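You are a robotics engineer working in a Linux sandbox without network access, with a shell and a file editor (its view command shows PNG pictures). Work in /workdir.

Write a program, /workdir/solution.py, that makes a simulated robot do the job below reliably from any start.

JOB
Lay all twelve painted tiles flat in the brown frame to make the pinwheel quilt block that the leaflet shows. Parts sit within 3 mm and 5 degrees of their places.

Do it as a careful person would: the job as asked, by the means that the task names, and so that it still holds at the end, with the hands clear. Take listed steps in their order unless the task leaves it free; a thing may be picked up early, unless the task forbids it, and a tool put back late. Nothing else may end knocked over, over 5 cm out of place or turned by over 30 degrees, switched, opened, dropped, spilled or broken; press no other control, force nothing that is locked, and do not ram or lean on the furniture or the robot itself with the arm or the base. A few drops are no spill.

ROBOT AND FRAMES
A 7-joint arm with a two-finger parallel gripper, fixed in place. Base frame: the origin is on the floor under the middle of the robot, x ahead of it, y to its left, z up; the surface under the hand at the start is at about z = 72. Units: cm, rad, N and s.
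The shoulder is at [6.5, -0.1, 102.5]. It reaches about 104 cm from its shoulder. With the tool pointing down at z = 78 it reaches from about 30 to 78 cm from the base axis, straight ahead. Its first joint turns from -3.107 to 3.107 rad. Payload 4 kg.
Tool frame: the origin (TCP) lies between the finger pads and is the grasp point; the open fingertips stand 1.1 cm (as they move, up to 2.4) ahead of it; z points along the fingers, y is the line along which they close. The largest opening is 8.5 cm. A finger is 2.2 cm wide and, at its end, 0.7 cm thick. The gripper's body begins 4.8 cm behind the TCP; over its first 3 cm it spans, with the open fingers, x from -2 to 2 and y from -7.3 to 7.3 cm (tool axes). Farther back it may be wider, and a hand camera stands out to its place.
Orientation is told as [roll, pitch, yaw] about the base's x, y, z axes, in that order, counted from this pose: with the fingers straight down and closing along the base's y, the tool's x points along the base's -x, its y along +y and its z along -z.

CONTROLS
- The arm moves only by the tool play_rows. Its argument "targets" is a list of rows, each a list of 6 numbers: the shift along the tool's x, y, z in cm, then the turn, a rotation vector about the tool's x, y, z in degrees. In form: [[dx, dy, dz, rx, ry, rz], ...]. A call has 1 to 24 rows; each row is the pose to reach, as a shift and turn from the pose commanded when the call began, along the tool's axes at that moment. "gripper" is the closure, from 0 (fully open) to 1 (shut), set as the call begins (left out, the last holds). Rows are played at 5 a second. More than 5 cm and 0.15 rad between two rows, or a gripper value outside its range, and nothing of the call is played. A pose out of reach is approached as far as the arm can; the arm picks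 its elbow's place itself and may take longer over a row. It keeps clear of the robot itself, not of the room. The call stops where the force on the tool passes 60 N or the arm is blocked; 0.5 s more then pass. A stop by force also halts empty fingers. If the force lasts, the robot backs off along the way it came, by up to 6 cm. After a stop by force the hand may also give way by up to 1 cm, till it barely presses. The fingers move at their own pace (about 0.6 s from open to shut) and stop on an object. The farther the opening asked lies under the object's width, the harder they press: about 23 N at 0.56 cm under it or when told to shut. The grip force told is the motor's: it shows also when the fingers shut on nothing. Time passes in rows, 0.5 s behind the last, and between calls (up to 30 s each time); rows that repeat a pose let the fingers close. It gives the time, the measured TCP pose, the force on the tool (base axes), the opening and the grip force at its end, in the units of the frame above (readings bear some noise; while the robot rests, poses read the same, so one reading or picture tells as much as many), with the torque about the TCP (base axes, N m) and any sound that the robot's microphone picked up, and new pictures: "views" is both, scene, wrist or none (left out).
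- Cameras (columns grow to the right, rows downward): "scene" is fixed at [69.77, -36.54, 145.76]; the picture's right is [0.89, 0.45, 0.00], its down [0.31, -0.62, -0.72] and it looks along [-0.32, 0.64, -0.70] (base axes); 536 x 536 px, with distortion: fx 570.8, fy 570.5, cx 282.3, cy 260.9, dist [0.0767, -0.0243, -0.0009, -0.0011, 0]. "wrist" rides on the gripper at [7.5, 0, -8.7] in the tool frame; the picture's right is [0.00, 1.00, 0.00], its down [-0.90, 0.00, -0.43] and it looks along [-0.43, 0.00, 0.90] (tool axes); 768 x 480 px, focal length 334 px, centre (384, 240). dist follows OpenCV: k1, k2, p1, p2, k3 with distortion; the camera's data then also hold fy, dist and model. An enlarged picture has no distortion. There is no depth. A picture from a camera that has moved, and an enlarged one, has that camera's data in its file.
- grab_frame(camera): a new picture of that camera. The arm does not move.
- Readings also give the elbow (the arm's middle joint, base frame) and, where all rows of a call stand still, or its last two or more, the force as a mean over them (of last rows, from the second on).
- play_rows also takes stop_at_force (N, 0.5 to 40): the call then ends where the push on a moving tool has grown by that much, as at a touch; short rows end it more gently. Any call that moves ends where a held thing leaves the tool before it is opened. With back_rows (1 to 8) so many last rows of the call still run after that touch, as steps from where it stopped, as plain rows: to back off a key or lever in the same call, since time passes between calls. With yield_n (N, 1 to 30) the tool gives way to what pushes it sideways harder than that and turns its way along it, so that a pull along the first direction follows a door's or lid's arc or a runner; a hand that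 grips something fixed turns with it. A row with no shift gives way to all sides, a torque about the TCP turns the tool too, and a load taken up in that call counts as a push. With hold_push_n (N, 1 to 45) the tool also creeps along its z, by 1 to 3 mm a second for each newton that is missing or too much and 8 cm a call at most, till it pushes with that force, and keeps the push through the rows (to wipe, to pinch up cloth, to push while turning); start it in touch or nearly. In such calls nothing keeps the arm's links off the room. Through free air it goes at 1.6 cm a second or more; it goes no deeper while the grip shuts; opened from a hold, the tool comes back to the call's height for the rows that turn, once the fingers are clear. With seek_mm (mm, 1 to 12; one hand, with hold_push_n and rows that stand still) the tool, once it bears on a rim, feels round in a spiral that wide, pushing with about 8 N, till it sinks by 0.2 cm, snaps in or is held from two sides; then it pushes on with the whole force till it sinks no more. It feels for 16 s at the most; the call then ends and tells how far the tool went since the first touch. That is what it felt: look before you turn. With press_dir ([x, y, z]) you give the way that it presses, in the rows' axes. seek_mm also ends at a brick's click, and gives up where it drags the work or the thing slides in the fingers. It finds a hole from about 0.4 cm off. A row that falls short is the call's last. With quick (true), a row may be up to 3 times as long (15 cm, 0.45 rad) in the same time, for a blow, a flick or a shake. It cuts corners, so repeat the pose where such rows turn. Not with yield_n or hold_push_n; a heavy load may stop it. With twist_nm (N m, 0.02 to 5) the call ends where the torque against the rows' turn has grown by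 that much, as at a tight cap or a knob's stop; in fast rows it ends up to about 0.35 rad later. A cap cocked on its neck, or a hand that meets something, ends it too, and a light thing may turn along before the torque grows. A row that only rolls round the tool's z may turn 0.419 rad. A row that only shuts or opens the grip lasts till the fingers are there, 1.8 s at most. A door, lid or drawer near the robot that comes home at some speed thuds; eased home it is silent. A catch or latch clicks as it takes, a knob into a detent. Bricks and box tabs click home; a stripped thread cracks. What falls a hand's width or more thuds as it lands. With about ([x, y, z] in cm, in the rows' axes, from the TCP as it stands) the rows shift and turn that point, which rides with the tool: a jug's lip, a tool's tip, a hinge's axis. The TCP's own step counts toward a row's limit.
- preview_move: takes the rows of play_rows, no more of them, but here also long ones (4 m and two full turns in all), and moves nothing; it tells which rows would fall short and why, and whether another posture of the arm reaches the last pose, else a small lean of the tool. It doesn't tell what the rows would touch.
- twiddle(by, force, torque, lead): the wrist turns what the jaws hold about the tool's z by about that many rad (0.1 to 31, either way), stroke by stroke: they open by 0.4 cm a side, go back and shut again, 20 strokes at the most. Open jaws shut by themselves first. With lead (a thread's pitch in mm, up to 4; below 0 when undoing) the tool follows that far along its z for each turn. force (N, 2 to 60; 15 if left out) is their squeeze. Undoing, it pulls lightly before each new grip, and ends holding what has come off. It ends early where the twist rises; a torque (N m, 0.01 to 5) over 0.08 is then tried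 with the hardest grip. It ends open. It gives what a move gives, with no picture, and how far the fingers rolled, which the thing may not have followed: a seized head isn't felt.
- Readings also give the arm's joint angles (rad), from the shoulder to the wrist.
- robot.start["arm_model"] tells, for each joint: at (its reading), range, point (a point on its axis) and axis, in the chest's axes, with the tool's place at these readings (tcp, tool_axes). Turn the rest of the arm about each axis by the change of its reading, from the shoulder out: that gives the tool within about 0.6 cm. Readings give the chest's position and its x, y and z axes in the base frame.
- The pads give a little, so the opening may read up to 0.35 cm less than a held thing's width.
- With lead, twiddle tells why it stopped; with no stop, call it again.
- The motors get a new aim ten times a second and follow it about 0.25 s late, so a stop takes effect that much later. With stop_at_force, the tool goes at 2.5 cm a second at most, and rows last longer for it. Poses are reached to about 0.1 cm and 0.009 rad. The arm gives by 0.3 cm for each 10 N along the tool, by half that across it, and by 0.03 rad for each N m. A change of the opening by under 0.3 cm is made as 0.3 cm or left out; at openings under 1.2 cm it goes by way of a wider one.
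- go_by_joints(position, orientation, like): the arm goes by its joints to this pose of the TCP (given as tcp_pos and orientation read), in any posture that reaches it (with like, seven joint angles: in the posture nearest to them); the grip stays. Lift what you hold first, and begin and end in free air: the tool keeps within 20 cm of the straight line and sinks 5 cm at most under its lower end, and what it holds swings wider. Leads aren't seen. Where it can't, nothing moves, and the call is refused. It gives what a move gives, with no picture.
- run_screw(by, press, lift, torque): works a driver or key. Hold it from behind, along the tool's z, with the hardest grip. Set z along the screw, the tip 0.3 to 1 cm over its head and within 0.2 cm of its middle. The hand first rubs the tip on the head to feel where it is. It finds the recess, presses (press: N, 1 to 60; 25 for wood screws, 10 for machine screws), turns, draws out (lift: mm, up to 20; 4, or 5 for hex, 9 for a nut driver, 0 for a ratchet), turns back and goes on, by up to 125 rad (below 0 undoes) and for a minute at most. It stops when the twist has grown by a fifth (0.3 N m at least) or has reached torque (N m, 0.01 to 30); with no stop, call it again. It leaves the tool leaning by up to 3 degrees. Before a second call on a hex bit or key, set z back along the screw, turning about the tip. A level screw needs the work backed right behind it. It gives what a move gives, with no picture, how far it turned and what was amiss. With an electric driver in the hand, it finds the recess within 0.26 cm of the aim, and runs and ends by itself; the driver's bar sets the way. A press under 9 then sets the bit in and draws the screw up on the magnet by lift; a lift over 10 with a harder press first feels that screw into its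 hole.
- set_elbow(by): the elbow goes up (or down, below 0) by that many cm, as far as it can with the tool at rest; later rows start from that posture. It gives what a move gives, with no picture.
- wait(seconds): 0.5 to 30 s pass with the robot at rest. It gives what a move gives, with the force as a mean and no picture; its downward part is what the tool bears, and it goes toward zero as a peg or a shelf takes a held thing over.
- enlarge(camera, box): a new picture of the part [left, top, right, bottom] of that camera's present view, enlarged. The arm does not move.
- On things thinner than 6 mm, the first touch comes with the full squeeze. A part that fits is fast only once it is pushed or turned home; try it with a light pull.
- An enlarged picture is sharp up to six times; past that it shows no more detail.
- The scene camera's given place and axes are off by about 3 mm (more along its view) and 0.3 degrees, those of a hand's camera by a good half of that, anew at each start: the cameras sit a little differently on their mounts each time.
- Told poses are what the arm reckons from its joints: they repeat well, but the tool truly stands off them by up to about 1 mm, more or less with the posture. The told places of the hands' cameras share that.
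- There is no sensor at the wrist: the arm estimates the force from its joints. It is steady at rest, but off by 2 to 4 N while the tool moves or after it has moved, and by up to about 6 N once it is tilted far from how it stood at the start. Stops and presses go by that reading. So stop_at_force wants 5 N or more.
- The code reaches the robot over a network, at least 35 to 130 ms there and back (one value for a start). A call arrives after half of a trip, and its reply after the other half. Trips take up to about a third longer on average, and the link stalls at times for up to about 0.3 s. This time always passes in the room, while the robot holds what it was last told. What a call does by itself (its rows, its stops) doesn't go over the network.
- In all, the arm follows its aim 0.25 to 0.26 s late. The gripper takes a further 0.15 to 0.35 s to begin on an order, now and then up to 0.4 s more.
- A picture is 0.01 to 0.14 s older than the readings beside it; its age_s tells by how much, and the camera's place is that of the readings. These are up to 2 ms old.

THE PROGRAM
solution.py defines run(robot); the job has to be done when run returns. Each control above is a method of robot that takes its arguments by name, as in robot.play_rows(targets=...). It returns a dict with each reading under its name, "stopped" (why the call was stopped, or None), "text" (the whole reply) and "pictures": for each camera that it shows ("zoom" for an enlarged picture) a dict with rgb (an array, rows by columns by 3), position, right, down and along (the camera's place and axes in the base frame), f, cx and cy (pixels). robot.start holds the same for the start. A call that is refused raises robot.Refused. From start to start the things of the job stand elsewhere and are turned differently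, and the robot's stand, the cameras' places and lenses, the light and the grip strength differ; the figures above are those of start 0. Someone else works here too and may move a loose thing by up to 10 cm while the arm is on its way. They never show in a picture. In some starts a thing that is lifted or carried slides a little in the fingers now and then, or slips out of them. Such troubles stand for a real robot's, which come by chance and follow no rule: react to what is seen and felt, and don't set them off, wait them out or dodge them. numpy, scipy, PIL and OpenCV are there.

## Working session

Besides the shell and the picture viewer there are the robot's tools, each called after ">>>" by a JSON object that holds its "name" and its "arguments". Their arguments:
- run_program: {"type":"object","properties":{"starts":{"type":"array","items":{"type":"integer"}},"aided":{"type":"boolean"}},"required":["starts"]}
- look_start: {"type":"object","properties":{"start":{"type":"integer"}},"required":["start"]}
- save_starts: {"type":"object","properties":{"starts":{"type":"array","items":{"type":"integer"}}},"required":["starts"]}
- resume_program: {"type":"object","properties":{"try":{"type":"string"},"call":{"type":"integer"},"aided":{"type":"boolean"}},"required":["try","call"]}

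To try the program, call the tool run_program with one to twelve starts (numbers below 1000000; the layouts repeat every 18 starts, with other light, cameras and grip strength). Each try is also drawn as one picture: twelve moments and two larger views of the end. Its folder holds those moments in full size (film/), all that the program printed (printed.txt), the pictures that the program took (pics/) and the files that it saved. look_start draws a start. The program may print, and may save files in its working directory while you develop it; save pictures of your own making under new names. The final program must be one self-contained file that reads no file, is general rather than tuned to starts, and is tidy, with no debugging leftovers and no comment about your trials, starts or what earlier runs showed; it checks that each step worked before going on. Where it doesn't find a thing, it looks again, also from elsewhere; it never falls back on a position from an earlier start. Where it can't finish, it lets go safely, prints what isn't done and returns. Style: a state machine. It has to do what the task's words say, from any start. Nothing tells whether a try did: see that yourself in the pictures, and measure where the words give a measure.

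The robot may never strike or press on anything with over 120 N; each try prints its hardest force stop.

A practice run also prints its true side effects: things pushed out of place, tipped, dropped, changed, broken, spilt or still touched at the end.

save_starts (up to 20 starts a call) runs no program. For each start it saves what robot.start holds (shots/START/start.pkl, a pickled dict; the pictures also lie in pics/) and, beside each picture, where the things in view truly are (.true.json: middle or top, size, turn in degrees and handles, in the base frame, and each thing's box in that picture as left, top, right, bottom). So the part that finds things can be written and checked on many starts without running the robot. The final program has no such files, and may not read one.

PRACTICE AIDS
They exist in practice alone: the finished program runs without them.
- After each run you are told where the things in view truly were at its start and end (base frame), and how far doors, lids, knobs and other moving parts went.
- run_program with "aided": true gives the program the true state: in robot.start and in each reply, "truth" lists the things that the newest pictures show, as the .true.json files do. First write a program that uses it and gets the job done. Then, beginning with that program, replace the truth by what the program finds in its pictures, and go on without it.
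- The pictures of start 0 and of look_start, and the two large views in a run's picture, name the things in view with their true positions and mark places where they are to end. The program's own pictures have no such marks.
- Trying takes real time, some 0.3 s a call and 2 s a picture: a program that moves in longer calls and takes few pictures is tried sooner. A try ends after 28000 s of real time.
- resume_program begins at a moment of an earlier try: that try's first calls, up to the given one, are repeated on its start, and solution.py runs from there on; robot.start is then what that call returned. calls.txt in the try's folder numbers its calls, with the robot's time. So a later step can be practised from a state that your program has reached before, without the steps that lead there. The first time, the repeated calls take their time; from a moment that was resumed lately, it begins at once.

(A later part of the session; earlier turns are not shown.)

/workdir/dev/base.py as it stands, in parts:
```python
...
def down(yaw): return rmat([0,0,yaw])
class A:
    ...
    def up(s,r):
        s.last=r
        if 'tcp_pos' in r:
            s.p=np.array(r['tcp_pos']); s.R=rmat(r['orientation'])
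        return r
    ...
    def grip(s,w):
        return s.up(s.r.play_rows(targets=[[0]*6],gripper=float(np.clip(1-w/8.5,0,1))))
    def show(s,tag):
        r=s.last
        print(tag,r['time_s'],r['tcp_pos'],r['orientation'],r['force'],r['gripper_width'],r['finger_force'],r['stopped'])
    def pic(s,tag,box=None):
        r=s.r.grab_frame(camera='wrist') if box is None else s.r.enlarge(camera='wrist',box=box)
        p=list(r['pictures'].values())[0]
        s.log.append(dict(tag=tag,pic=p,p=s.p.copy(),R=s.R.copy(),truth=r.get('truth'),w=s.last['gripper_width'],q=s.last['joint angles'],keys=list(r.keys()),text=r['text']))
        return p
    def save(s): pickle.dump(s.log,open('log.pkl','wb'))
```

View /workdir/dev/v.png

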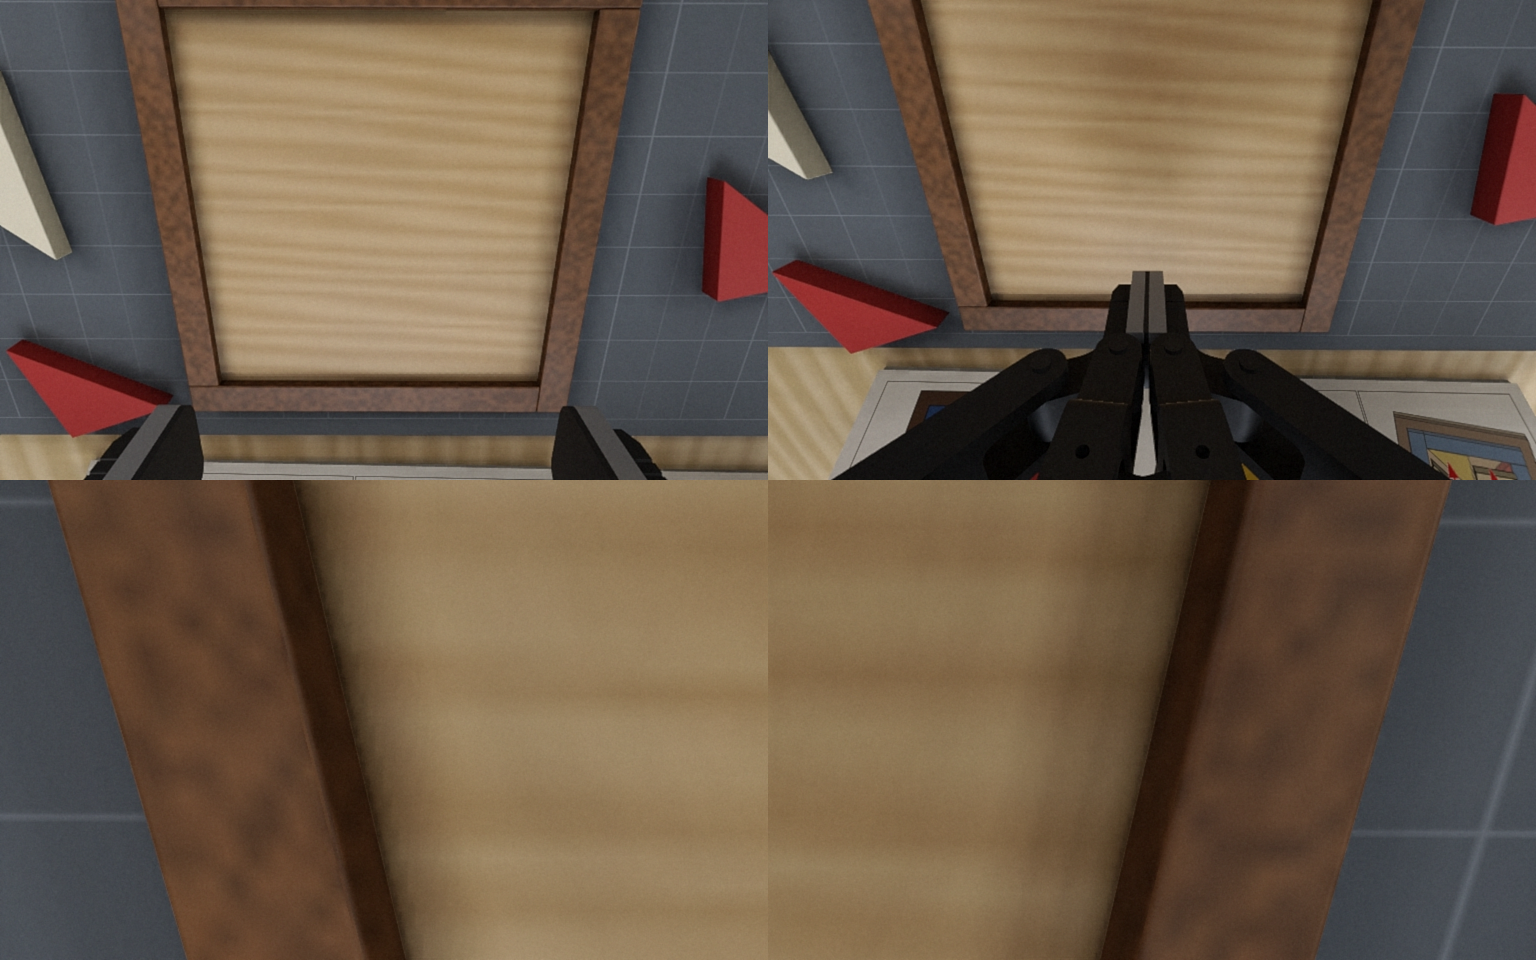

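```bash
cd /workdir; cat > dev/m1.py <<'E'
import pickle,numpy as np,cv2
from scipy.ndimage import map_coordinates
L=pickle.load(open('runs/003_start1/log.pkl','rb'))
def proj(p,X):
    d=X-p['position']; z=d@p['along']
    return np.stack([p['cx']+p['f']*(d@p['right'])/z,p['cy']+p['f']*(d@p['down'])/z],-1)
for l in L:
    p=l['pic']; g=p['rgb'].astype(float)
    print(l['tag'],p['f'],p['cx'],p['cy'])
    for ax,sg in ((0,1),(0,-1),(1,1),(1,-1)):
        t=np.arange(7.8,10.6,0.005); s=np.linspace(-6,6,200)
        X=np.zeros((len(s),len(t),3)); X[...,2]=74.1
        X[...,ax]=sg*t[None]; X[...,1-ax]=s[:,None]; X[...,:2]+=[44.5,3.5]
        uv=proj(p,X)-0.5
        ok=((uv[...,0]>0)&(uv[...,0]<767)&(uv[...,1]>0)&(uv[...,1]<479)).all(1)
        if ok.sum()<5: continue
        pr=np.stack([map_coordinates(g[...,c],[uv[ok][...,1],uv[ok][...,0]],order=3).mean(0) for c in range(3)],-1)
        d=np.linalg.norm(np.gradient(pr,axis=0),axis=1)
        pk=[i for i in range(1,len(t)-1) if d[i]>d[i-1] and d[i]>=d[i+1] and d[i]>0.2*d.max()]
        print('   ',ax,sg,[(round(float(t[i]),3),round(float(d[i]),1)) for i in pk])
for s in range(18):
    d=pickle.load(open(f'shots/{s}/start.pkl','rb')); p=d['pictures']['wrist']
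    print(s,p['f'],p['cx'],p['cy'],p.get('dist'),np.round(p['position']-d['tcp_pos'],2),d['pictures']['scene']['f'],d['joint angles'])
E
python3 dev/m1.py
```

```text
frame 334.5 384.0 240.0
    0 1 [(7.825, 2.7), (8.195, 3.7), (8.58, 3.7), (10.1, 3.1)]
    1 1 [(8.08, 5.6), (8.305, 3.5), (9.855, 1.7)]
    1 -1 [(8.12, 0.9), (8.49, 4.6), (8.71, 3.8), (10.26, 1.6)]
framez 501.8 384.0 330.0
    0 1 [(7.905, 1.7), (8.185, 3.3), (8.6, 3.9), (10.1, 4.0), (10.535, 2.1)]
    1 1 [(8.075, 7.4), (8.305, 4.2), (9.855, 2.4)]
    1 -1 [(8.48, 5.4), (8.71, 4.6), (10.255, 2.1)]
frame 334.5 384.0 240.0
    0 1 [(7.94, 1.7), (8.425, 2.8), (8.72, 3.2), (10.25, 2.7)]
    0 -1 [(8.145, 4.0), (8.32, 3.5), (8.425, 1.0), (9.88, 2.3)]
    1 1 [(8.125, 3.8), (8.475, 2.8)]
    1 -1 [(8.475, 4.9), (8.57, 4.2), (10.095, 3.0), (10.37, 2.3), (10.465, 1.9)]
framez 501.8 384.0 330.0
    0 1 [(7.95, 2.3), (8.145, 1.1), (8.425, 3.4), (8.745, 3.5), (10.255, 4.0)]
    0 -1 [(8.135, 5.6), (8.325, 5.6), (8.4, 2.3), (9.875, 3.2)]
    1 1 [(8.115, 5.6), (8.475, 3.8)]
frame 334.5 384.0 240.0
    0 1 [(8.165, 3.8), (8.4, 3.1), (9.955, 3.3)]
    0 -1 [(7.91, 1.3), (8.395, 3.2), (8.61, 3.1), (10.175, 2.4)]
    1 -1 [(7.885, 1.2), (8.005, 1.3), (8.235, 3.6), (8.585, 3.4), (10.15, 0.8)]
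framez 501.8 384.0 330.0
    0 1 [(8.165, 5.0), (8.4, 4.4), (8.475, 1.7), (9.955, 4.9)]
    0 -1 [(7.9, 1.6), (8.385, 4.4), (8.61, 4.7), (10.165, 3.6)]
    1 -1 [(7.865, 1.6), (7.95, 1.7), (8.23, 5.4), (8.59, 4.6), (10.17, 1.4)]
low 334.5 384.0 240.0
    0 1 [(7.925, 1.0), (8.135, 3.4), (8.63, 3.5), (10.155, 3.6), (10.345, 1.5), (10.445, 1.2)]
    1 1 [(8.03, 6.2), (8.37, 3.7), (9.935, 1.7)]
    1 -1 [(8.1, 1.2), (8.355, 4.5), (8.7, 3.6), (10.27, 1.5)]
lowz 1605.8 1363.2 960.0
    1 -1 [(8.165, 1.6), (8.19, 2.3), (8.22, 1.6), (8.27, 2.0), (8.3, 4.0), (8.335, 1.4), (8.355, 5.4), (8.685, 4.8), (8.72, 3.8), (8.77, 1.4), (10.245, 2.4), (10.27, 6.6)]
lowz 1605.8 -556.8 960.0
    1 1 [(7.975, 3.6), (8.005, 2.8), (8.02, 12.5), (8.34, 3.6), (8.36, 3.2), (8.375, 2.8), (9.885, 2.7), (9.91, 4.3), (9.925, 7.1)]
closed 334.5 384.0 240.0
    0 1 [(7.965, 0.6), (8.12, 2.2), (8.635, 2.3), (10.145, 2.0), (10.325, 0.5), (10.42, 0.7)]
    1 1 [(8.005, 6.9), (8.345, 3.9), (9.91, 1.8)]
    1 -1 [(8.13, 1.3), (8.365, 5.1), (8.71, 3.9), (10.275, 1.6)]
0 334.5 384.0 240.0 None [-7.52  0.03  8.82] 570.8 [1.333, 0.353, -0.017, 1.545, 0.007, 1.243, 1.791]
1 334.5 384.0 240.0 None [-7.53 -0.01  8.81] 549.2 [-0.468, 0.367, -1.007, 1.499, 0.311, 1.445, 2.594]
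2 334.5 384.0 240.0 None [-7.48 -0.03  8.82] 540.5 [-0.368, 0.656, -0.958, 1.445, 0.543, 1.319, 2.519]
3 334.5 384.0 240.0 None [-7.53  0.02  8.82] 690.1 [-0.044, 0.291, -0.604, 1.557, 0.169, 1.346, 2.562]
4 334.5 384.0 240.0 None [-7.51  0.01  8.87] 515.9 [0.276, 0.229, -0.438, 1.782, 0.105, 1.154, 2.396]
5 334.5 384.0 240.0 None [-7.53  0.    8.79] 493.0 [1.379, 0.496, 0.059, 1.398, -0.03, 1.25, 1.824]
6 334.5 384.0 240.0 None [-7.48 -0.04  8.81] 514.1 [0.066, 0.485, -0.625, 1.492, 0.291, 1.257, 2.416]
7 334.5 384.0 240.0 None [-7.5   0.04  8.83] 470.5 [0.71, 0.38, -0.098, 1.599, 0.04, 1.164, 2.325]
8 334.5 384.0 240.0 None [-7.49  0.    8.84] 737.8 [-0.461, 0.37, -1.014, 1.499, 0.314, 1.447, 2.58]
9 334.5 384.0 240.0 None [-7.53 -0.04  8.84] 477.5 [0.997, 0.449, -0.009, 1.504, 0.005, 1.187, 2.135]
10 334.5 384.0 240.0 None [-7.5  -0.01  8.8 ] 737.8 [1.395, 0.339, -0.012, 1.471, 0.003, 1.33, 1.735]
11 334.5 384.0 240.0 None [-7.46 -0.01  8.82] 737.8 [-0.801, 0.286, 0.01, 1.616, -0.003, 1.239, -2.33]
12 334.5 384.0 240.0 None [-7.53  0.01  8.82] 514.6 [0.885, 0.66, 1.616, 1.677, -0.66, 1.513, -2.353]
13 334.5 384.0 240.0 None [-7.48 -0.01  8.83] 728.5 [-0.461, 0.405, -1.087, 1.655, 0.37, 1.307, 2.45]
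14 334.5 384.0 240.0 None [-7.54  0.    8.82] 737.8 [1.065, 0.318, -0.01, 1.588, 0.003, 1.236, 2.066]
15 334.5 384.0 240.0 None [-7.48  0.    8.86] 737.8 [-0.398, 0.529, -1.1, 1.426, 0.469, 1.468, 2.45]
16 334.5 384.0 240.0 None [-7.5   0.05  8.83] 737.8 [1.292, 0.323, 0.01, 1.48, -0.003, 1.34, 1.861]
17 334.5 384.0 240.0 None [-7.51  0.04  8.86] 479.1 [0.845, 0.445, -0.117, 1.55, 0.056, 1.148, 2.168]
```

```bash
cd /workdir; cat > dev/kin.py <<'E'
class Kin:
    def __init__(s,start):
        m=start['arm_model']; c=np.array(start['chest position'])
        s.at=np.array(m['at']); s.ax=np.array(m['axis']); s.ax/=np.linalg.norm(s.ax,axis=1)[:,None]
        s.pt=np.array(m['point'])+c; s.tcp=np.array(m['tcp'])+c; s.R=np.array(m['tool_axes']).T
        s.lim=np.array(m['range'])
    def fk(s,q):
        R=np.eye(3); t=np.zeros(3); A=[];P=[]
        for a,p,d in zip(s.ax,s.pt,q-s.at):
            A.append(R@a); P.append(R@p+t)
            r=cv2.Rodrigues(a*d)[0]
            t=t+R@(p-r@p); R=R@r
        tcp=R@s.tcp+t; A=np.array(A);P=np.array(P)
        return tcp,R@s.R,np.vstack([np.cross(A,tcp-P).T,30*A.T])
    def ik(s,p,R):
        az=np.arctan2(p[1]-s.pt[0,1],p[0]-s.pt[0,0]); yaw=np.arctan2(-R[1,0],-R[0,0])
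        q=np.array([az,0.6,0,1.5,0,1.0,(yaw-az)%(2*np.pi)-np.pi])
        for i in range(40):
            t,Q,J=s.fk(q); e=np.r_[p-t,30*Rot.from_matrix(R@Q.T).as_rotvec()]
            J[:,2]=0
            dq=J.T@np.linalg.solve(J@J.T+np.eye(6)*0.5,e); q=q+dq*min(1,0.3/max(abs(dq).max(),1e-9))
        return q,np.linalg.norm(e)
E
cat dev/base.py dev/kin.py > solution.py; cat >> solution.py <<'E'
def run(robot):
    a=A(robot); k=Kin(robot.start); rng=np.random.default_rng(0)
    fr=np.array([44.5,3.5]); out=[]
    for yaw in (np.pi*0.75,-np.pi/2):
        p=np.array([*fr,82.]); R=down(yaw); q,e=k.ik(p,R); print(q.round(3),e)
        a.up(robot.go_by_joints(position=p.tolist(),orientation=[0,0,yaw],like=q.tolist())); a.show('go'); print(a.last['joint angles'])
        c=np.zeros(3)
        def to(tag,*pts,**kw):
            nonlocal c
            a.up(robot.play_rows(targets=[[*map(float,R.T@(np.array(x)-c)),0,0,0] for x in pts],**kw)); c=np.array(pts[-1],float)
            er=a.p-p-c; ro=Rot.from_matrix(a.R@R.T).as_rotvec()
            out.append((yaw,tag,c.copy(),er,ro,a.last['joint angles'],a.last['time_s']))
            print(tag,c.round(2),er.round(2),(ro*1000).round(0),a.last['joint angles'])
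        to('still',[0,0,0])
        for i in range(3): to('updown',[0,0,1],[0,0,1],[0,0,0])
        for i in range(1,7): to('updown_y',[0,0.03*i,1],[0,0.03*i,1],[0,0.03*i,0])
        for i in range(1,7): to('updown_x',[0.03*i,0,1],[0.03*i,0,1],[0.03*i,0,0])
        for i in range(1,7): to('obl_y',[0.5,0.5+0.03*i,0.5],[0.5,0.5+0.03*i,0.5],[0,0.03*i,0])
        for i in range(1,7): to('obl_x',[0.5+0.03*i,0.5,0.5],[0.5+0.03*i,0.5,0.5],[0.03*i,0,0])
        for i in range(1,11): to('desc',[0.18,0,-0.2*i])
        to('hold',*[[0.18,0,-2.0]]*8)
        for i in range(1,13): to('creep_y',[0.18,0.03*i,-2])
        for i in range(11,-1,-1): to('creep_y',[0.18,0.03*i,-2])
        to('up',[0,0,2],[0,0,5])
    pickle.dump(out,open('out.pkl','wb'))
E
```

```text
(no output)
```

>>> {"name": "run_program", "arguments": {"starts": [1]}}

```text
start 1: the program ran to its end; ended at 139 s after 130 calls; force stops 0; side effects: none; picture: runs/004_start1/film.png
truly, at the start (base frame, cm): border strip middle [46.0, 35.0, 73.3], turned 72.0 degrees; red triangle tile middle [44.6, 22.1, 73.3], turned 103.0 degrees; cream triangle tile middle [42.0, -12.1, 73.3], turned 52.0 degrees; border strip middle [42.0, -31.7, 73.3], turned -2.0 degrees; yellow triangle tile middle [50.4, -22.4, 73.3], turned 5.0 degrees; cream triangle tile middle [31.6, 31.5, 73.3], turned 32.0 degrees; border strip middle [34.8, -21.9, 73.3], turned 4.0 degrees; red triangle tile middle [52.7, -11.8, 73.3], turned 110.0 degrees; cream triangle tile middle [28.0, 17.1, 73.3], turned 116.0 degrees; border strip middle [38.0, 48.4, 73.1], turned -178.0 degrees; yellow triangle tile middle [53.5, 33.8, 73.3], turned 89.0 degrees; cream triangle tile middle [30.0, -32.7, 73.3], turned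 94.0 degrees; block frame middle [44.5, 3.5, 73.3], turned -90.0 degrees; quilt project board middle [42.5, 3.5, 72.3], turned -90.0 degrees; quilt block leaflet middle [69.2, 6.8, 85.3], turned -91.0 degrees
truly, at the end (base frame, cm): border strip middle [46.0, 35.0, 73.3], turned 72.0 degrees; red triangle tile middle [44.6, 22.1, 73.3], turned 103.0 degrees; cream triangle tile middle [42.0, -12.1, 73.3], turned 52.0 degrees; border strip middle [42.0, -31.7, 73.3], turned -2.0 degrees; yellow triangle tile middle [50.4, -22.4, 73.3], turned 5.0 degrees; cream triangle tile middle [31.6, 31.5, 73.3], turned 32.0 degrees; border strip middle [34.8, -21.9, 73.3], turned 4.0 degrees; red triangle tile middle [52.7, -11.8, 73.3], turned 110.0 degrees; cream triangle tile middle [28.0, 17.1, 73.3], turned 116.0 degrees; border strip middle [38.0, 48.4, 73.1], turned -178.0 degrees; yellow triangle tile middle [53.5, 33.8, 73.3], turned 89.0 degrees; cream triangle tile middle [30.0, -32.7, 73.3], turned 94.0 degrees; block frame middle [44.5, 3.5, 73.3], turned -90.0 degrees; quilt project board middle [42.5, 3.5, 72.3], turned -90.0 degrees; quilt block leaflet middle [69.2, 6.8, 85.3], turned -91.0 degrees
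0.571, -0.033, 2.032, 0.037, 0.538, 1.443]
creep_y [ 0.18  0.12 -2.  ] [-0.02  0.03 -0.02] [-2. -2. -1.] [0.07, 0.571, -0.031, 2.033, 0.037, 0.538, 1.442]
creep_y [ 0.18  0.15 -2.  ] [-0.01 -0.04 -0.02] [-2. -2. -1.] [0.066, 0.571, -0.033, 2.032, 0.037, 0.538, 1.442]
creep_y [ 0.18  0.18 -2.  ] [ 0.06  0.01 -0.02] [-2. -2. -1.] [0.068, 0.571, -0.033, 2.03, 0.037, 0.539, 1.44]
creep_y [ 0.18  0.21 -2.  ] [ 0.04 -0.02 -0.04] [-2. -2. -1.] [0.07, 0.572, -0.033, 2.03, 0.037, 0.539, 1.44]
creep_y [ 0.18  0.24 -2.  ] [-0.05  0.   -0.05] [-2. -2. -1.] [0.072, 0.571, -0.033, 2.033, 0.037, 0.538, 1.438]
creep_y [ 0.18  0.27 -2.  ] [-0.04 -0.03 -0.05] [-2. -2. -1.] [0.072, 0.571, -0.033, 2.033, 0.037, 0.538, 1.438]
creep_y [ 0.18  0.3  -2.  ] [0.04 0.03 0.  ] [-2. -2. -1.] [0.073, 0.571, -0.033, 2.032, 0.037, 0.539, 1.436]
creep_y [ 0.18  0.33 -2.  ] [ 0.04 -0.01 -0.01] [-2. -2. -1.] [0.073, 0.572, -0.033, 2.032, 0.037, 0.539, 1.436]
creep_y [ 0.18  0.36 -2.  ] [ 0.04 -0.04 -0.01] [-2. -2. -1.] [0.073, 0.571, -0.033, 2.032, 0.037, 0.539, 1.436]
creep_y [ 0.18  0.33 -2.  ] [ 0.04 -0.01 -0.01] [-2. -2. -1.] [0.073, 0.571, -0.033, 2.032, 0.037, 0.539, 1.436]
creep_y [ 0.18  0.3  -2.  ] [ 0.04  0.02 -0.01] [-2. -2. -1.] [0.073, 0.571, -0.033, 2.032, 0.037, 0.539, 1.436]
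creep_y [ 0.18  0.27 -2.  ] [ 0.04  0.05 -0.01] [-2. -2. -1.] [0.073, 0.571, -0.033, 2.032, 0.037, 0.539, 1.436]
creep_y [ 0.18  0.24 -2.  ] [-0.03  0.   -0.02] [-2. -2. -1.] [0.07, 0.571, -0.033, 2.033, 0.037, 0.538, 1.438]
creep_y [ 0.18  0.21 -2.  ] [-0.02  0.03 -0.01] [-2. -2. -1.] [0.07, 0.571, -0.033, 2.033, 0.038, 0.538, 1.438]
creep_y [ 0.18  0.18 -2.  ] [-0.03  0.06 -0.02] [-2. -2. -1.] [0.07, 0.571, -0.033, 2.033, 0.038, 0.538, 1.438]
creep_y [ 0.18  0.15 -2.  ] [ 0.05  0.01 -0.04] [-2. -2. -1.] [0.068, 0.572, -0.033, 2.03, 0.038, 0.539, 1.44]
creep_y [ 0.18  0.12 -2.  ] [-0.03 -0.02 -0.03] [-2. -2. -1.] [0.066, 0.571, -0.033, 2.033, 0.038, 0.538, 1.442]
creep_y [ 0.18  0.09 -2.  ] [-0.02  0.01 -0.02] [-2. -2. -1.] [0.066, 0.571, -0.033, 2.033, 0.038, 0.538, 1.442]
creep_y [ 0.18  0.06 -2.  ] [-0.02  0.04 -0.02] [-2. -2. -1.] [0.066, 0.571, -0.033, 2.033, 0.038, 0.538, 1.442]
creep_y [ 0.18  0.03 -2.  ] [-0.02  0.07 -0.02] [-2. -2. -1.] [0.066, 0.571, -0.033, 2.033, 0.038, 0.538, 1.442]
creep_y [ 0.18  0.   -2.  ] [-0.   -0.03 -0.02] [-2. -2. -1.] [0.063, 0.571, -0.033, 2.032, 0.038, 0.538, 1.445]
up [0. 0. 5.] [ 0.02 -0.01  0.06] [-2. -5. -1.] [0.073, 0.417, -0.019, 1.97, 0.014, 0.749, 1.468]
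```

```bash
cd /workdir; head -52 runs/004_start1/printed.txt | sed 's/  */ /g' | cut -c1-130; python3 -c "
import pickle,numpy as np
o=pickle.load(open('runs/004_start1/out.pkl','rb'))
for y in sorted(set(x[0] for x in o)):
  for t in ('updown','updown_y','updown_x','obl_y','obl_x','desc','creep_y'):
    e=np.array([x[3] for x in o if x[0]==y and x[1]==t]); r=np.array([x[4] for x in o if x[0]==y and x[1]==t])*1000
    print(round(y,2),t,e.mean(0).round(3),e.std(0).round(3),r.mean(0).round(1),r.std(0).round(1))
"
```

```text
[ 0.088 0.522 0. 2.022 0. 0.597 -0.873] 2.60931763652599e-14
go 10.7 [44.49, 3.51, 81.96] [-0.002, -0.003, 2.356] [-0.3, 1.1, 1.0] 8.51 0.1 None
[0.082, 0.524, -0.002, 2.023, -0.007, 0.595, -0.864]
still [0. 0. 0.] [ 0. 0.02 -0.03] [ 4. -0. -0.] [0.082, 0.522, -0.002, 2.023, -0.007, 0.595, -0.864]
updown [0. 0. 0.] [-0.06 0.01 0.01] [ 4. 1. -0.] [0.084, 0.522, 0.0, 2.023, -0.007, 0.599, -0.864]
updown [0. 0. 0.] [-0.03 0.02 -0.02] [ 4. 1. -0.] [0.086, 0.522, 0.0, 2.021, -0.009, 0.599, -0.862]
updown [0. 0. 0.] [-0.03 0.01 0. ] [ 4. 1. -0.] [0.086, 0.522, 0.002, 2.023, -0.009, 0.599, -0.86]
updown_y [0. 0.03 0. ] [-0.03 -0.05 0.01] [ 4. 1. -0.] [0.086, 0.522, 0.003, 2.021, -0.01, 0.599, -0.86]
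updown_y [0. 0.06 0. ] [ 0.04 -0.01 -0.04] [ 4. 1. -0.] [0.087, 0.524, 0.005, 2.021, -0.012, 0.597, -0.86]
updown_y [0. 0.09 0. ] [-0.06 0.01 0.05] [ 4. 1. -0.] [0.091, 0.52, 0.005, 2.023, -0.012, 0.599, -0.86]
updown_y [0. 0.12 0. ] [-0.02 -0.01 0.01] [ 4. 1. -0.] [0.093, 0.522, 0.007, 2.023, -0.014, 0.599, -0.859]
updown_y [0. 0.15 0. ] [ 0. -0.04 0.02] [ 4. 1. -0.] [0.093, 0.522, 0.009, 2.021, -0.016, 0.599, -0.859]
updown_y [0. 0.18 0. ] [-0.06 -0.03 0.02] [ 4. 1. -0.] [0.094, 0.522, 0.009, 2.023, -0.016, 0.597, -0.859]
updown_x [0.03 0. 0. ] [-0.01 0.03 -0.03] [ 4. 1. -0.] [0.091, 0.524, 0.01, 2.021, -0.017, 0.599, -0.853]
updown_x [0.06 0. 0. ] [-0.03 0.02 0. ] [ 4. 1. -0.] [0.08, 0.524, -0.005, 2.019, -0.002, 0.6, -0.869]
updown_x [0.09 0. 0. ] [ 0.06 -0.04 0.04] [ 4. 1. -0.] [0.08, 0.524, -0.005, 2.018, -0.003, 0.6, -0.866]
updown_x [0.12 0. 0. ] [ 0.02 -0.07 0. ] [ 4. 1. -0.] [0.08, 0.524, -0.003, 2.018, -0.005, 0.6, -0.864]
updown_x [0.15 0. 0. ] [ 0.02 -0.01 0. ] [ 4. 1. -0.] [0.082, 0.525, -0.002, 2.016, -0.005, 0.6, -0.864]
updown_x [0.18 0. 0. ] [-0.02 -0.01 0.03] [ 4. -0. -0.] [0.082, 0.525, 0.0, 2.016, -0.007, 0.6, -0.862]
obl_y [0. 0.03 0. ] [ 0. 0.01 -0.02] [ 4. -0. -0.] [0.084, 0.524, 0.0, 2.023, -0.009, 0.597, -0.864]
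obl_y [0. 0.06 0. ] [ 0.02 -0.02 0.04] [ 4. -0. -0.] [0.084, 0.522, 0.0, 2.021, -0.009, 0.599, -0.864]
obl_y [0. 0.09 0. ] [ 0.02 -0.02 -0.03] [ 4. -0. -1.] [0.086, 0.524, 0.002, 2.021, -0.01, 0.597, -0.864]
obl_y [0. 0.12 0. ] [-0.03 -0.06 0.02] [ 4. -0. -0.] [0.087, 0.522, 0.002, 2.023, -0.01, 0.597, -0.862]
obl_y [0. 0.15 0. ] [ 0. -0.03 -0.04] [ 4. -0. -0.] [0.089, 0.524, 0.003, 2.023, -0.01, 0.595, -0.864]
obl_y [0. 0.18 0. ] [-0.02 -0.02 0. ] [ 4. -0. -0.] [0.091, 0.522, 0.003, 2.023, -0.012, 0.597, -0.864]
obl_x [0.03 0. 0. ] [-0.02 -0.05 0.06] [ 4. -0. -0.] [0.086, 0.522, 0.005, 2.021, -0.012, 0.599, -0.857]
obl_x [0.06 0. 0. ] [-0.02 -0.04 -0.05] [ 4. -0. -0.] [0.086, 0.524, 0.005, 2.021, -0.014, 0.597, -0.857]
obl_x [0.09 0. 0. ] [ 0.01 -0.03 -0.03] [ 4. -0. -0.] [0.087, 0.524, 0.007, 2.019, -0.014, 0.599, -0.855]
obl_x [0.12 0. 0. ] [-0.06 -0.06 0. ] [ 4. -0. -0.] [0.087, 0.524, 0.007, 2.021, -0.014, 0.599, -0.855]
obl_x [0.15 0. 0. ] [-0.05 -0.05 0.01] [ 4. -0. -0.] [0.087, 0.524, 0.007, 2.019, -0.016, 0.599, -0.853]
obl_x [0.18 0. 0. ] [-0.01 -0.04 -0.01] [ 4. -0. -0.] [0.087, 0.525, 0.009, 2.018, -0.016, 0.6, -0.853]
desc [ 0.18 0. -0.2 ] [-0.07 -0.03 -0.04] [ 4. 1. -0.] [0.089, 0.529, 0.009, 2.019, -0.016, 0.593, -0.853]
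desc [ 0.18 0. -0.4 ] [-0.05 -0.03 -0.01] [ 4. 1. -0.] [0.089, 0.534, 0.009, 2.021, -0.016, 0.586, -0.853]
desc [ 0.18 0. -0.6 ] [-0.02 -0.06 0.05] [ 4. 1. -0.] [0.089, 0.536, 0.009, 2.023, -0.016, 0.583, -0.853]
desc [ 0.18 0. -0.8 ] [-0.04 -0.05 0.03] [ 4. 1. -0.] [0.089, 0.541, 0.009, 2.023, -0.017, 0.578, -0.852]
desc [ 0.18 0. -1. ] [ 0.03 -0.03 -0.01] [ 4. 1. -0.] [0.089, 0.546, 0.009, 2.025, -0.017, 0.571, -0.852]
desc [ 0.18 0. -1.2 ] [-0.05 0.02 -0.04] [ 4. 1. -0.] [0.091, 0.552, 0.009, 2.028, -0.017, 0.562, -0.853]
desc [ 0.18 0. -1.4 ] [-0.05 -0.05 0.02] [ 4. 1. -0.] [0.089, 0.553, 0.009, 2.03, -0.017, 0.559, -0.852]
desc [ 0.18 0. -1.6 ] [-0.04 -0.07 0. ] [ 4. 1. -0.] [0.089, 0.56, 0.009, 2.03, -0.017, 0.552, -0.85]
desc [ 0.18 0. -1.8 ] [-0.05 -0.08 -0.04] [ 4. 1. -0.] [0.089, 0.565, 0.009, 2.032, -0.017, 0.546, -0.85]
desc [ 0.18 0. -2. ] [-0.04 -0.07 -0.05] [ 4. -0. -0.] [0.089, 0.569, 0.009, 2.033, -0.019, 0.539, -0.85]
hold [ 0.18 0. -2. ] [-0.05 -0.07 -0.04] [ 4. -0. -0.] [0.089, 0.569, 0.009, 2.033, -0.019, 0.539, -0.85]
creep_y [ 0.18 0.03 -2. ] [-0.05 -0.09 -0.04] [ 4. -0. -0.] [0.089, 0.569, 0.009, 2.033, -0.019, 0.539, -0.85]
creep_y [ 0.18 0.06 -2. ] [ 0.02 -0.05 -0.01] [ 4. 1. -0.] [0.091, 0.571, 0.01, 2.032, -0.019, 0.539, -0.852]
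creep_y [ 0.18 0.09 -2. ] [ 0.01 -0.08 -0.01] [ 4. 1. -0.] [0.091, 0.571, 0.01, 2.032, -0.019, 0.539, -0.852]
creep_y [ 0.18 0.12 -2. ] [-0.07 -0.03 -0.04] [ 4. -0. -0.] [0.093, 0.569, 0.01, 2.035, -0.019, 0.538, -0.853]
creep_y [ 0.18 0.15 -2. ] [-0.07 -0.07 -0.03] [ 4. -0. -0.] [0.093, 0.569, 0.01, 2.035, -0.019, 0.538, -0.853]
creep_y [ 0.18 0.18 -2. ] [-0. 0. -0.03] [ 4. 1. -0.] [0.094, 0.569, 0.01, 2.033, -0.019, 0.539, -0.855]
creep_y [ 0.18 0.21 -2. ] [-0.01 -0.04 -0.03] [ 4. 1. -0.] [0.094, 0.569, 0.01, 2.033, -0.019, 0.539, -0.855]
creep_y [ 0.18 0.24 -2. ] [-0.01 -0.07 -0.03] [ 4. -0. -0.] [0.094, 0.569, 0.01, 2.033, -0.019, 0.539, -0.855]
creep_y [ 0.18 0.27 -2. ] [-0.01 -0.1 -0.03] [ 4. -0. -0.] [0.094, 0.569, 0.01, 2.033, -0.019, 0.539, -0.855]
creep_y [ 0.18 0.3 -2. ] [-0.02 -0.08 -0.01] [ 4. 1. -0.] [0.098, 0.569, 0.01, 2.033, -0.019, 0.539, -0.857]
-1.57 updown [-0.02 -0.02 -0.03] [0.016 0.008 0.016] [-2.   0.  -1.2] [0. 0. 0.]
-1.57 updown_y [-0.012 -0.007 -0.003] [0.032 0.012 0.024] [-2.  -0.7 -1.2] [0.  0.9 0. ]
-1.57 updown_x [-0.01   0.017 -0.01 ] [0.018 0.017 0.02 ] [-2.  -0.3 -1.2] [0.  0.7 0. ]
-1.57 obl_y [0.017 0.027 0.007] [0.02  0.022 0.021] [-2.  -2.  -1.2] [0. 0. 0.]
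-1.57 obl_x [0.027 0.033 0.013] [0.021 0.027 0.017] [-2.  -1.3 -1.2] [0.  0.9 0. ]
-1.57 desc [-0.008  0.029  0.004] [0.015 0.01  0.033] [-2.  -0.4 -1.2] [0.  0.8 0. ]
-1.57 creep_y [ 0.004  0.004 -0.022] [0.033 0.032 0.012] [-2.  -2.  -1.2] [0. 0. 0.]
2.36 updown [-0.04   0.013 -0.003] [0.014 0.005 0.012] [ 3.5  0.7 -0.2] [0. 0. 0.]
2.36 updown_y [-0.022 -0.022  0.012] [0.035 0.02  0.027] [ 3.5  0.7 -0.2] [0. 0. 0.]
2.36 updown_x [ 0.007 -0.013  0.007] [0.03  0.034 0.023] [ 3.7  0.6 -0.2] [0.3 0.3 0. ]
2.36 obl_y [-0.002 -0.023 -0.005] [0.019 0.021 0.028] [ 4.2 -0.  -0.4] [0.  0.  0.4]
2.36 obl_x [-0.025 -0.045 -0.003] [0.024 0.01  0.034] [ 4.2 -0.  -0.2] [0. 0. 0.]
2.36 desc [-0.038 -0.045 -0.009] [0.026 0.028 0.032] [ 3.6  0.6 -0.2] [0.2 0.2 0. ]
2.36 creep_y [-0.023 -0.046 -0.019] [0.031 0.041 0.015] [ 4.   0.3 -0.2] [0.3 0.3 0. ]
```

```bash
cd /workdir; cat > dev/aided.py <<'E'
def tip(w): return 1.1+np.sqrt(5.749**2-(3.7-(8.5-w)/2)**2)-4.4
def wrap(a): return (a+np.pi)%(2*np.pi)-np.pi
def U(a): return np.array([np.cos(a),np.sin(a)])
def yaw_of(R): return np.arctan2(-R[1,0],-R[0,0])
def az(p): return np.arctan2(p[1],p[0]-6)
class B(A):
    def __init__(s,robot):
        super().__init__(robot); s.cp=s.p.copy(); s.cR=s.R.copy(); s.truth={}
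    def rows(s,poses,**kw):
        for i in range(0,len(poses),24):
            ch=poses[i:i+24]
            rows=[[*map(float,s.cR.T@(p-s.cp)),*map(float,np.degrees(Rot.from_matrix(s.cR.T@R).as_rotvec()))] for p,R in ch]
            r=s.up(s.r.play_rows(targets=rows,**kw))
            s.cp,s.cR=np.array(ch[-1][0],float),ch[-1][1]
            if r['stopped'] or np.linalg.norm(s.p-s.cp)>0.4:
                print('STOP',r['stopped'],s.p-s.cp); s.cp,s.cR=s.p.copy(),s.R.copy(); return False
            s.cp+=0.25*(s.p-s.cp); s.cR=Rot.from_rotvec(0.25*Rot.from_matrix(s.R@s.cR.T).as_rotvec()).as_matrix()@s.cR
        return True
    def go(s,p,yaw,step=4.0,**kw):
        p=np.array(p,float); y0=yaw_of(s.cR); r0=wrap(y0-az(s.cp)-np.pi); r1=wrap(yaw-az(p)-np.pi)
        dy=r1-r0+wrap(az(p)-az(s.cp))
        n=int(max(1,np.ceil(np.linalg.norm(p-s.cp)/step),np.ceil(abs(dy)/0.14)))
        return s.rows([(s.cp+(p-s.cp)*i/n,down(y0+dy*i/n)) for i in range(1,n+1)],**kw)
def run(robot):
    a=B(robot); k=Kin(robot.start)
    a.pic('start')
    T=robot.start['truth']
    f=[t for t in T if t['name']=='block frame'][0]; fc=np.array(f['centre'][:2]); up=np.radians(f['yaw'])+np.pi/2
    ex,ey=U(up-np.pi/2),U(up)
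    p=np.array([*fc,100.]); yaw=up+np.pi/2; q,e=k.ik(p,down(yaw))
    a.up(robot.go_by_joints(position=p.tolist(),orientation=[0,0,float(wrap(yaw))],like=q.tolist())); a.cp,a.cR=a.p.copy(),a.R.copy()
    for dy,z in ((90,88),(135,84),(180,90),(225,84),(270,88)):
        yaw=up+np.radians(dy); a.go([*(fc+U(yaw)*(3 if z>85 else 4)),z],yaw); a.pic('calib')
    things={}
    for lat in (-46,-23,0,23,46):
        yaw=up+np.pi; a.go([*(fc+ex*lat*0.85-ey*6),98],yaw); a.pic('survey')
        for t in a.log[-1]['truth']: things[t['name'],tuple(t['centre'])]=t
    def conv(t):
        y=np.radians(t['yaw']); c=np.array(t['centre'][:2])
        if 'strip' in t['name']: return c,y,2.3
        return c+U(y+np.radians(225))*2.086,y+np.radians(135),4.17
    slots=[]
    for i in range(4):
        r=up+i*np.pi/2; slots.append(('strip',fc+U(r)*7.28+U(r-np.pi/2)*1.2,r+np.pi/2))
    def tri(i,cream):
        r=up+i*np.pi/2
        if cream: return fc+U(r)*4.58+U(r-np.pi/2)*1.53,r+np.pi/4-np.pi/2
        return fc+U(r)*4.58+U(r+np.pi/2)*1.53,r-np.pi/4-np.pi/2+np.pi*0
    def trislot(i,cream):
        r=up+i*np.pi/2; sg=-1 if cream else 1
        apexdir=r-sg*np.pi/4
        return fc+U(r)*4.6+U(r+sg*np.pi/2)*1.54,apexdir-np.pi/2
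    for nm,i,c in (('red',1,0),('red',3,0),('yellow',0,0),('yellow',2,0),('cream',0,1),('cream',1,1),('cream',2,1),('cream',3,1)):
        slots.append((nm,*trislot(i,c)))
    for nm,sp,sy in slots:
        c=[t for t in things.values() if nm in t['name'] and np.abs(np.array(t['centre'][:2])-fc).max()>9.5]
        if not c: print('none',nm); continue
        t=c[0]; things.pop((t['name'],tuple(t['centre'])))
        p,y,w=conv(t)
        if np.hypot(p[0]-6,p[1])>71: print('far',nm); continue
        opts=[(max(abs(wrap(y+o-az(p)-np.pi)),abs(wrap(sy+o2-az(sp)-np.pi))),y+o,sy+o2) for o in (0,np.pi) for o2 in ((0,np.pi) if nm=='strip' else (o,))]
        _,gy,py=min(opts)
        a.go([*a.cp[:2],83],yaw_of(a.cR),gripper=0.0)
        a.go([*(p+U(gy)*3),83],gy); a.pic('look '+nm)
        tt=[t for t in a.log[-1]['truth'] if nm in t['name']]; t2=min(tt,key=lambda u:np.linalg.norm(np.array(u['centre'])-t['centre']))
        if t2['centre']!=t['centre']: print('moved',t,t2); continue
        a.go([*p,78.5],gy,gripper=1-(w+1.6)/8.5); a.pic('pre '+nm)
        z=t['centre'][2]+0.7-0.55+tip(w)
        a.go([*p,z],gy,step=0.5,stop_at_force=8); a.grip(w-0.7); a.show('grip '+nm)
        a.go([*p,80],gy,step=2); a.pic('hand '+nm,[192,60,576,420] if nm=='strip' else [224,190,544,390])
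        a.go([*sp,80],py); zs=74.8+0.85+0.25+tip(w)
        a.go([*sp,zs],py,step=1); a.pic('hover '+nm); a.pic('hoverz '+nm,[128,100,640,420]); a.show('hover'); print(a.last['joint angles'],(a.p-[*sp,zs]).round(2))
        zi=(73.4+0.85+0.05 if nm=='strip' else 74.8+0.1)+tip(w)
        a.go([*sp,zi],py,step=0.2,stop_at_force=6); a.show('in'); print((a.p-[*sp,zi]).round(2))
        a.grip(w+0.6); a.go([*sp,81],py,step=2); a.grip(8.5); a.pic('after '+nm); a.pic('afterz '+nm,[128,60,640,380])
        tt=[conv(t) for t in a.log[-1]['truth'] if nm in t['name']]; b=min(tt,key=lambda u:np.linalg.norm(u[0]-sp))
        print('  ==> err',(b[0]-sp).round(2),np.degrees(wrap(2*(b[1]-sy))/2).round(1))
    yaw=up+np.pi; a.go([*(fc+U(yaw)*3),86],yaw); a.pic('final'); a.pic('finalz',[128,0,640,320])
    a.save()
E
cat dev/base.py dev/kin.py dev/aided.py > solution.py
```

```text
(no output)
```

>>> {"name": "run_program", "arguments": {"starts": [15], "aided": true}}

```text
start 15: the program ran to its end; ended at 269 s after 253 calls; force stops 0; side effects: none; picture: runs/005_start15/film.png
truly, at the start (base frame, cm): border strip middle [59.1, 44.9, 73.3], turned 90.0 degrees; red triangle tile middle [56.1, 19.7, 73.3], turned -80.0 degrees; cream triangle tile middle [46.5, -14.0, 73.3], turned 166.0 degrees; border strip middle [55.7, -35.9, 73.3], turned 26.0 degrees; yellow triangle tile middle [48.4, -25.0, 73.3], turned 123.0 degrees; cream triangle tile middle [33.2, 30.0, 73.4], turned 2.0 degrees; border strip middle [39.7, -39.4, 73.3], turned 146.0 degrees; red triangle tile middle [55.8, -13.9, 73.3], turned -60.0 degrees; cream triangle tile middle [33.2, 19.4, 73.3], turned 81.0 degrees; border strip middle [39.5, 38.6, 73.3], turned -179.0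 degrees; yellow triangle tile middle [52.8, 32.4, 73.3], turned 94.0 degrees; cream triangle tile middle [32.8, -24.7, 73.3], turned 176.0 degrees; block frame middle [49.5, 3.5, 73.3], turned -90.0 degrees; quilt project board middle [47.5, 3.5, 72.3], turned -90.0 degrees; quilt block leaflet middle [75.6, 3.7, 85.3], turned -86.0 degrees
truly, at the end (base frame, cm): border strip middle [56.8, 2.2, 74.1], turned 90.0 degrees; red triangle tile middle [46.5, 6.6, 74.1], turned 180.0 degrees; cream triangle tile middle [52.6, 0.5, 74.1], turned 180.0 degrees; border strip middle [50.7, 10.9, 74.5], turned 0.0 degrees; yellow triangle tile middle [52.6, 6.4, 74.1], turned 90.0 degrees; cream triangle tile middle [32.8, 29.8, 73.3], turned 1.0 degrees; border strip middle [42.2, 4.8, 74.1], turned -90.0 degrees; red triangle tile middle [52.4, 0.4, 74.1], turned 0.0 degrees; cream triangle tile middle [46.4, 6.5, 74.1], turned 0.0 degrees; border strip middle [48.4, -3.8, 74.1], turned 180.0 degrees; yellow triangle tile middle [46.4, 0.6, 74.1], turned -90.0 degrees; cream triangle tile middle [46.5, 0.4, 74.1], turned 89.0 degrees; block frame middle [49.5, 3.5, 73.3], turned -90.0 degrees; quilt project board middle [47.5, 3.5, 72.3], turned -90.0 degrees; quilt block leaflet middle [75.6, 3.7, 85.3], turned -86.0 degrees
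.0 None
[0.024, 0.693, 0.077, 1.838, -0.086, 0.611, -0.686] [ 0.04  0.03 -0.02]
in 149.1 [51.06, -1.09, 77.1] [0.0, 0.002, 2.353] [0.9, 0.1, 1.3] 4.14 18.4 None
[ 0.02  0.01 -0.04]
  ==> err [-0.12  0.02] 0.0
grip yellow 161.1 [50.43, -25.46, 75.7] [-0.001, 0.0, -1.778] [0.7, 0.4, 0.9] 4.14 17.5 None
hover 165.5 [54.1, 5.02, 78.09] [-0.003, 0.0, -2.361] [0.3, -0.4, 0.1] 4.14 17.7 None
[-0.089, 0.775, -0.297, 1.703, 0.314, 0.714, 0.414] [ 0.   -0.02 -0.05]
in 167.2 [54.11, 4.97, 77.11] [-0.004, 0.0, -2.359] [0.5, -1.2, 0.2] 4.14 17.9 None
[ 0.01 -0.07 -0.03]
  ==> err [-0.02 -0.12] 0.0
grip yellow 177.6 [54.34, 30.99, 75.66] [0.002, 0.002, -2.286] [0.9, 0.5, 1.8] 4.14 17.7 None
hover 185.0 [44.84, 1.97, 78.08] [0.0, 0.002, 0.784] [0.9, -0.3, 0.4] 4.14 17.7 None
[0.391, 0.651, 0.485, 2.056, -0.553, 0.564, -1.871] [-0.06  0.01 -0.06]
in 186.7 [44.93, 1.95, 77.13] [-0.003, 0.0, 0.787] [3.4, 0.5, 2.6] 4.14 17.4 None
[ 0.03 -0.01 -0.01]
  ==> err [0.02 0.12] 0.0
grip cream 198.5 [48.23, -12.91, 75.66] [0.002, 0.0, 2.11] [0.7, -0.8, 0.9] 4.14 18.1 None
hover 202.1 [54.07, 1.96, 78.09] [0.0, -0.002, 2.356] [0.4, 0.8, 1.0] 4.14 18.1 None
[0.115, 0.742, 0.12, 1.724, -0.131, 0.686, -0.712] [-0.03  0.   -0.05]
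in 203.8 [54.09, 1.96, 77.2] [0.001, -0.002, 2.356] [0.5, 1.2, 0.4] 4.14 18.0 None
[-0.01  0.    0.06]
  ==> err [-0.02  0.02] 0.0
grip cream 217.8 [31.8, 28.49, 75.77] [0.0, -0.002, -0.751] [0.9, 1.2, 3.0] 3.5 1.6 None
hover 222.9 [51.03, 8.07, 78.09] [0.002, 0.002, -2.356] [0.8, 0.6, 0.4] 3.46 0.0 None
[0.014, 0.726, -0.244, 1.805, 0.272, 0.642, 0.367] [-0.01 -0.03 -0.05]
in 224.7 [51.08, 8.06, 77.33] [0.002, 0.003, -2.358] [0.7, -0.5, 4.6] 3.46 0.1 None
[ 0.04 -0.04  0.19]
  ==> err [ 3.04 -6.12] -90.0
grip cream 235.8 [34.41, 17.72, 75.65] [-0.003, -0.002, -2.517] [0.0, -0.7, 1.2] 4.14 18.4 None
hover 240.8 [44.9, 5.01, 78.13] [-0.002, -0.002, 2.36] [1.9, 0.9, 1.2] 4.14 18.4 None
[0.23, 0.618, 0.148, 2.037, -0.183, 0.499, -0.73] [ 0.   -0.03 -0.01]
in 242.6 [44.93, 5.06, 77.1] [-0.002, -0.002, 2.36] [1.6, 0.3, 0.4] 4.14 17.7 None
[ 0.03  0.02 -0.04]
  ==> err [ 0.02 -0.02] 0.0
grip cream 254.1 [34.39, -23.32, 75.76] [0.003, 0.002, 2.285] [0.5, 0.5, 0.1] 4.14 16.7 None
hover 259.1 [48.02, -1.13, 78.13] [0.001, 0.002, 0.787] [1.6, -0.6, -0.3] 4.14 17.4 None
[0.391, 0.723, 0.62, 1.951, -0.656, 0.681, -1.714] [ 0.06 -0.03 -0.01]
in 260.8 [47.94, -1.11, 77.12] [0.001, 0.002, 0.787] [0.1, -0.1, -0.2] 4.14 17.8 None
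[-0.02 -0.01 -0.02]
  ==> err [-0.01 -0.  ] -1.0
```

```bash
cd /workdir; head -36 runs/005_start15/printed.txt | sed 's/  */ /g' | cut -c1-130; cat > dev/show.py <<'E'
import pickle,sys,numpy as np,cv2
L=pickle.load(open(sys.argv[1]+'/log.pkl','rb'))
idx=[int(x) for x in sys.argv[2].split(',')]; sc=float(sys.argv[3]) if len(sys.argv)>3 else 1; nc=int(sys.argv[4]) if len(sys.argv)>4 else 2
ims=[]
for i in idx:
    im=np.zeros((480,768,3),np.uint8); r=L[i]['pic']['rgb'][:480,:768]; im[:r.shape[0],:r.shape[1]]=r
    cv2.putText(im,f"{i} {L[i]['tag']}",(5,22),0,.7,(255,0,255),2); ims.append(cv2.resize(im,None,fx=sc,fy=sc,interpolation=cv2.INTER_AREA))
while len(ims)%nc: ims.append(ims[0]*0)
cv2.imwrite('dev/v.png',np.vstack([np.hstack(ims[i:i+nc]) for i in range(0,len(ims),nc)])[...,::-1])
E
python3 -c "
import pickle
L=pickle.load(open('runs/005_start15/log.pkl','rb'))
print([(i,l['tag']) for i,l in enumerate(L)][::7], len(L))"; python3 dev/show.py runs/005_start15 1,2,3,6,7,8,9,10,96 0.66 3
```

```text
grip strip 42.7 [59.24, 44.96, 75.97] [0.0, 0.002, -1.574] [-0.7, 2.0, 0.6] 2.32 18.5 None
hover 47.7 [56.88, 2.34, 78.33] [0.0, 0.0, -1.574] [1.9, 1.2, -0.3] 2.32 18.4 None
[-0.274, 0.862, -0.538, 1.6, 0.552, 0.836, 1.079] [0.1 0.04 0.01]
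in 50.2 [56.8, 2.33, 76.75] [0.0, 0.0, -1.567] [0.5, 0.2, 0.2] 2.32 17.8 None
[0.02 0.03 0.03]
 ==> err [ 0.02 -0.1 ] 0.0
grip strip 62.6 [55.7, -35.9, 75.87] [0.0, 0.002, -2.69] [0.2, 0.2, 0.5] 2.32 17.8 None
hover 67.7 [50.67, 10.83, 78.23] [0.002, 0.0, 3.14] [0.0, 0.5, -1.1] 2.32 17.6 None
[0.152, 0.714, -0.126, 1.796, 0.14, 0.641, -0.361] [-0.03 0.05 -0.09]
STOP stopped in row 8: the force on the tool changed by as much as was asked; the commanded pose now lies on the row's line, as fa
in 70.0 [50.66, 10.81, 77.36] [0.002, 0.0, 3.142] [1.6, 0.1, 0.6] 2.32 17.8 stopped in row 8: the force on the tool changed by as 
[-0.04 0.03 0.64]
 ==> err [-0.1 0.02] -1.0
grip strip 83.3 [39.77, -39.38, 75.82] [-0.002, -0.002, 2.55] [1.5, 0.0, -0.3] 2.32 17.8 None
hover 89.2 [42.28, 4.73, 78.24] [0.0, -0.005, -1.576] [0.9, 1.2, -0.1] 2.32 17.9 None
[-0.201, 0.642, -0.461, 2.103, 0.574, 0.52, 0.878] [ 0.06 0.03 -0.08]
in 91.6 [42.32, 4.71, 76.66] [-0.005, 0.002, -1.573] [1.7, 0.1, 2.0] 2.32 17.6 None
[ 0.1 0.01 -0.06]
 ==> err [ 0.08 -0. ] 0.0
grip strip 104.4 [39.45, 38.59, 75.84] [0.002, 0.002, -3.122] [1.3, 1.5, -0.5] 2.32 17.5 None
hover 109.4 [48.34, -3.83, 78.25] [-0.002, 0.002, -3.138] [0.3, 1.2, -0.3] 2.32 18.0 None
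[-0.192, 0.665, -0.14, 1.92, 0.159, 0.565, -0.049] [ 0.04 -0.05 -0.07]
in 111.7 [48.32, -3.82, 76.67] [-0.002, 0.002, -3.138] [0.9, -1.3, -0.4] 2.32 17.9 None
[ 0.02 -0.04 -0.05]
 ==> err [ 0.1 -0.02] 0.0
grip red 123.8 [54.49, 20.84, 75.66] [-0.002, 0.002, -2.183] [1.5, 1.1, 2.3] 4.14 17.2 None
hover 129.2 [47.98, 8.1, 78.16] [0.0, 0.004, 2.356] [1.0, 0.9, -0.9] 4.14 17.9 None
[0.234, 0.661, 0.065, 1.915, -0.07, 0.565, -0.909] [0.02 0. 0.02]
STOP stopped in row 6: the force on the tool changed by as much as was asked; the commanded pose now lies on the row's line, as fa
in 131.3 [47.97, 8.09, 77.35] [0.0, 0.002, 2.356] [-0.5, -0.5, 1.6] 4.14 17.3 stopped in row 6: the force on the tool changed by a
[ 0.01 -0.01 0.21]
 ==> err [ 0.02 -0.02] 0.0
grip red 143.0 [53.8, -13.4, 75.64] [0.002, 0.0, 1.311] [0.1, -0.8, 1.1] 4.14 17.8 None
hover 147.4 [51.08, -1.07, 78.12] [-0.002, 0.002, 2.353] [1.5, -1.1, 0.2] 4.14 18.0 None
[0.024, 0.693, 0.077, 1.838, -0.086, 0.611, -0.686] [ 0.04 0.03 -0.02]
in 149.1 [51.06, -1.09, 77.1] [0.0, 0.002, 2.353] [0.9, 0.1, 1.3] 4.14 18.4 None
[(0, 'start'), (7, 'survey'), (14, 'hover strip'), (21, 'hover strip'), (28, 'hover strip'), (35, 'hover strip'), (42, 'hover red'), (49, 'hover red'), (56, 'hover yellow'), (63, 'hover yellow'), (70, 'hover cream'), (77, 'hover cream'), (84, 'hover cream'), (91, 'hover cream')] 97
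```

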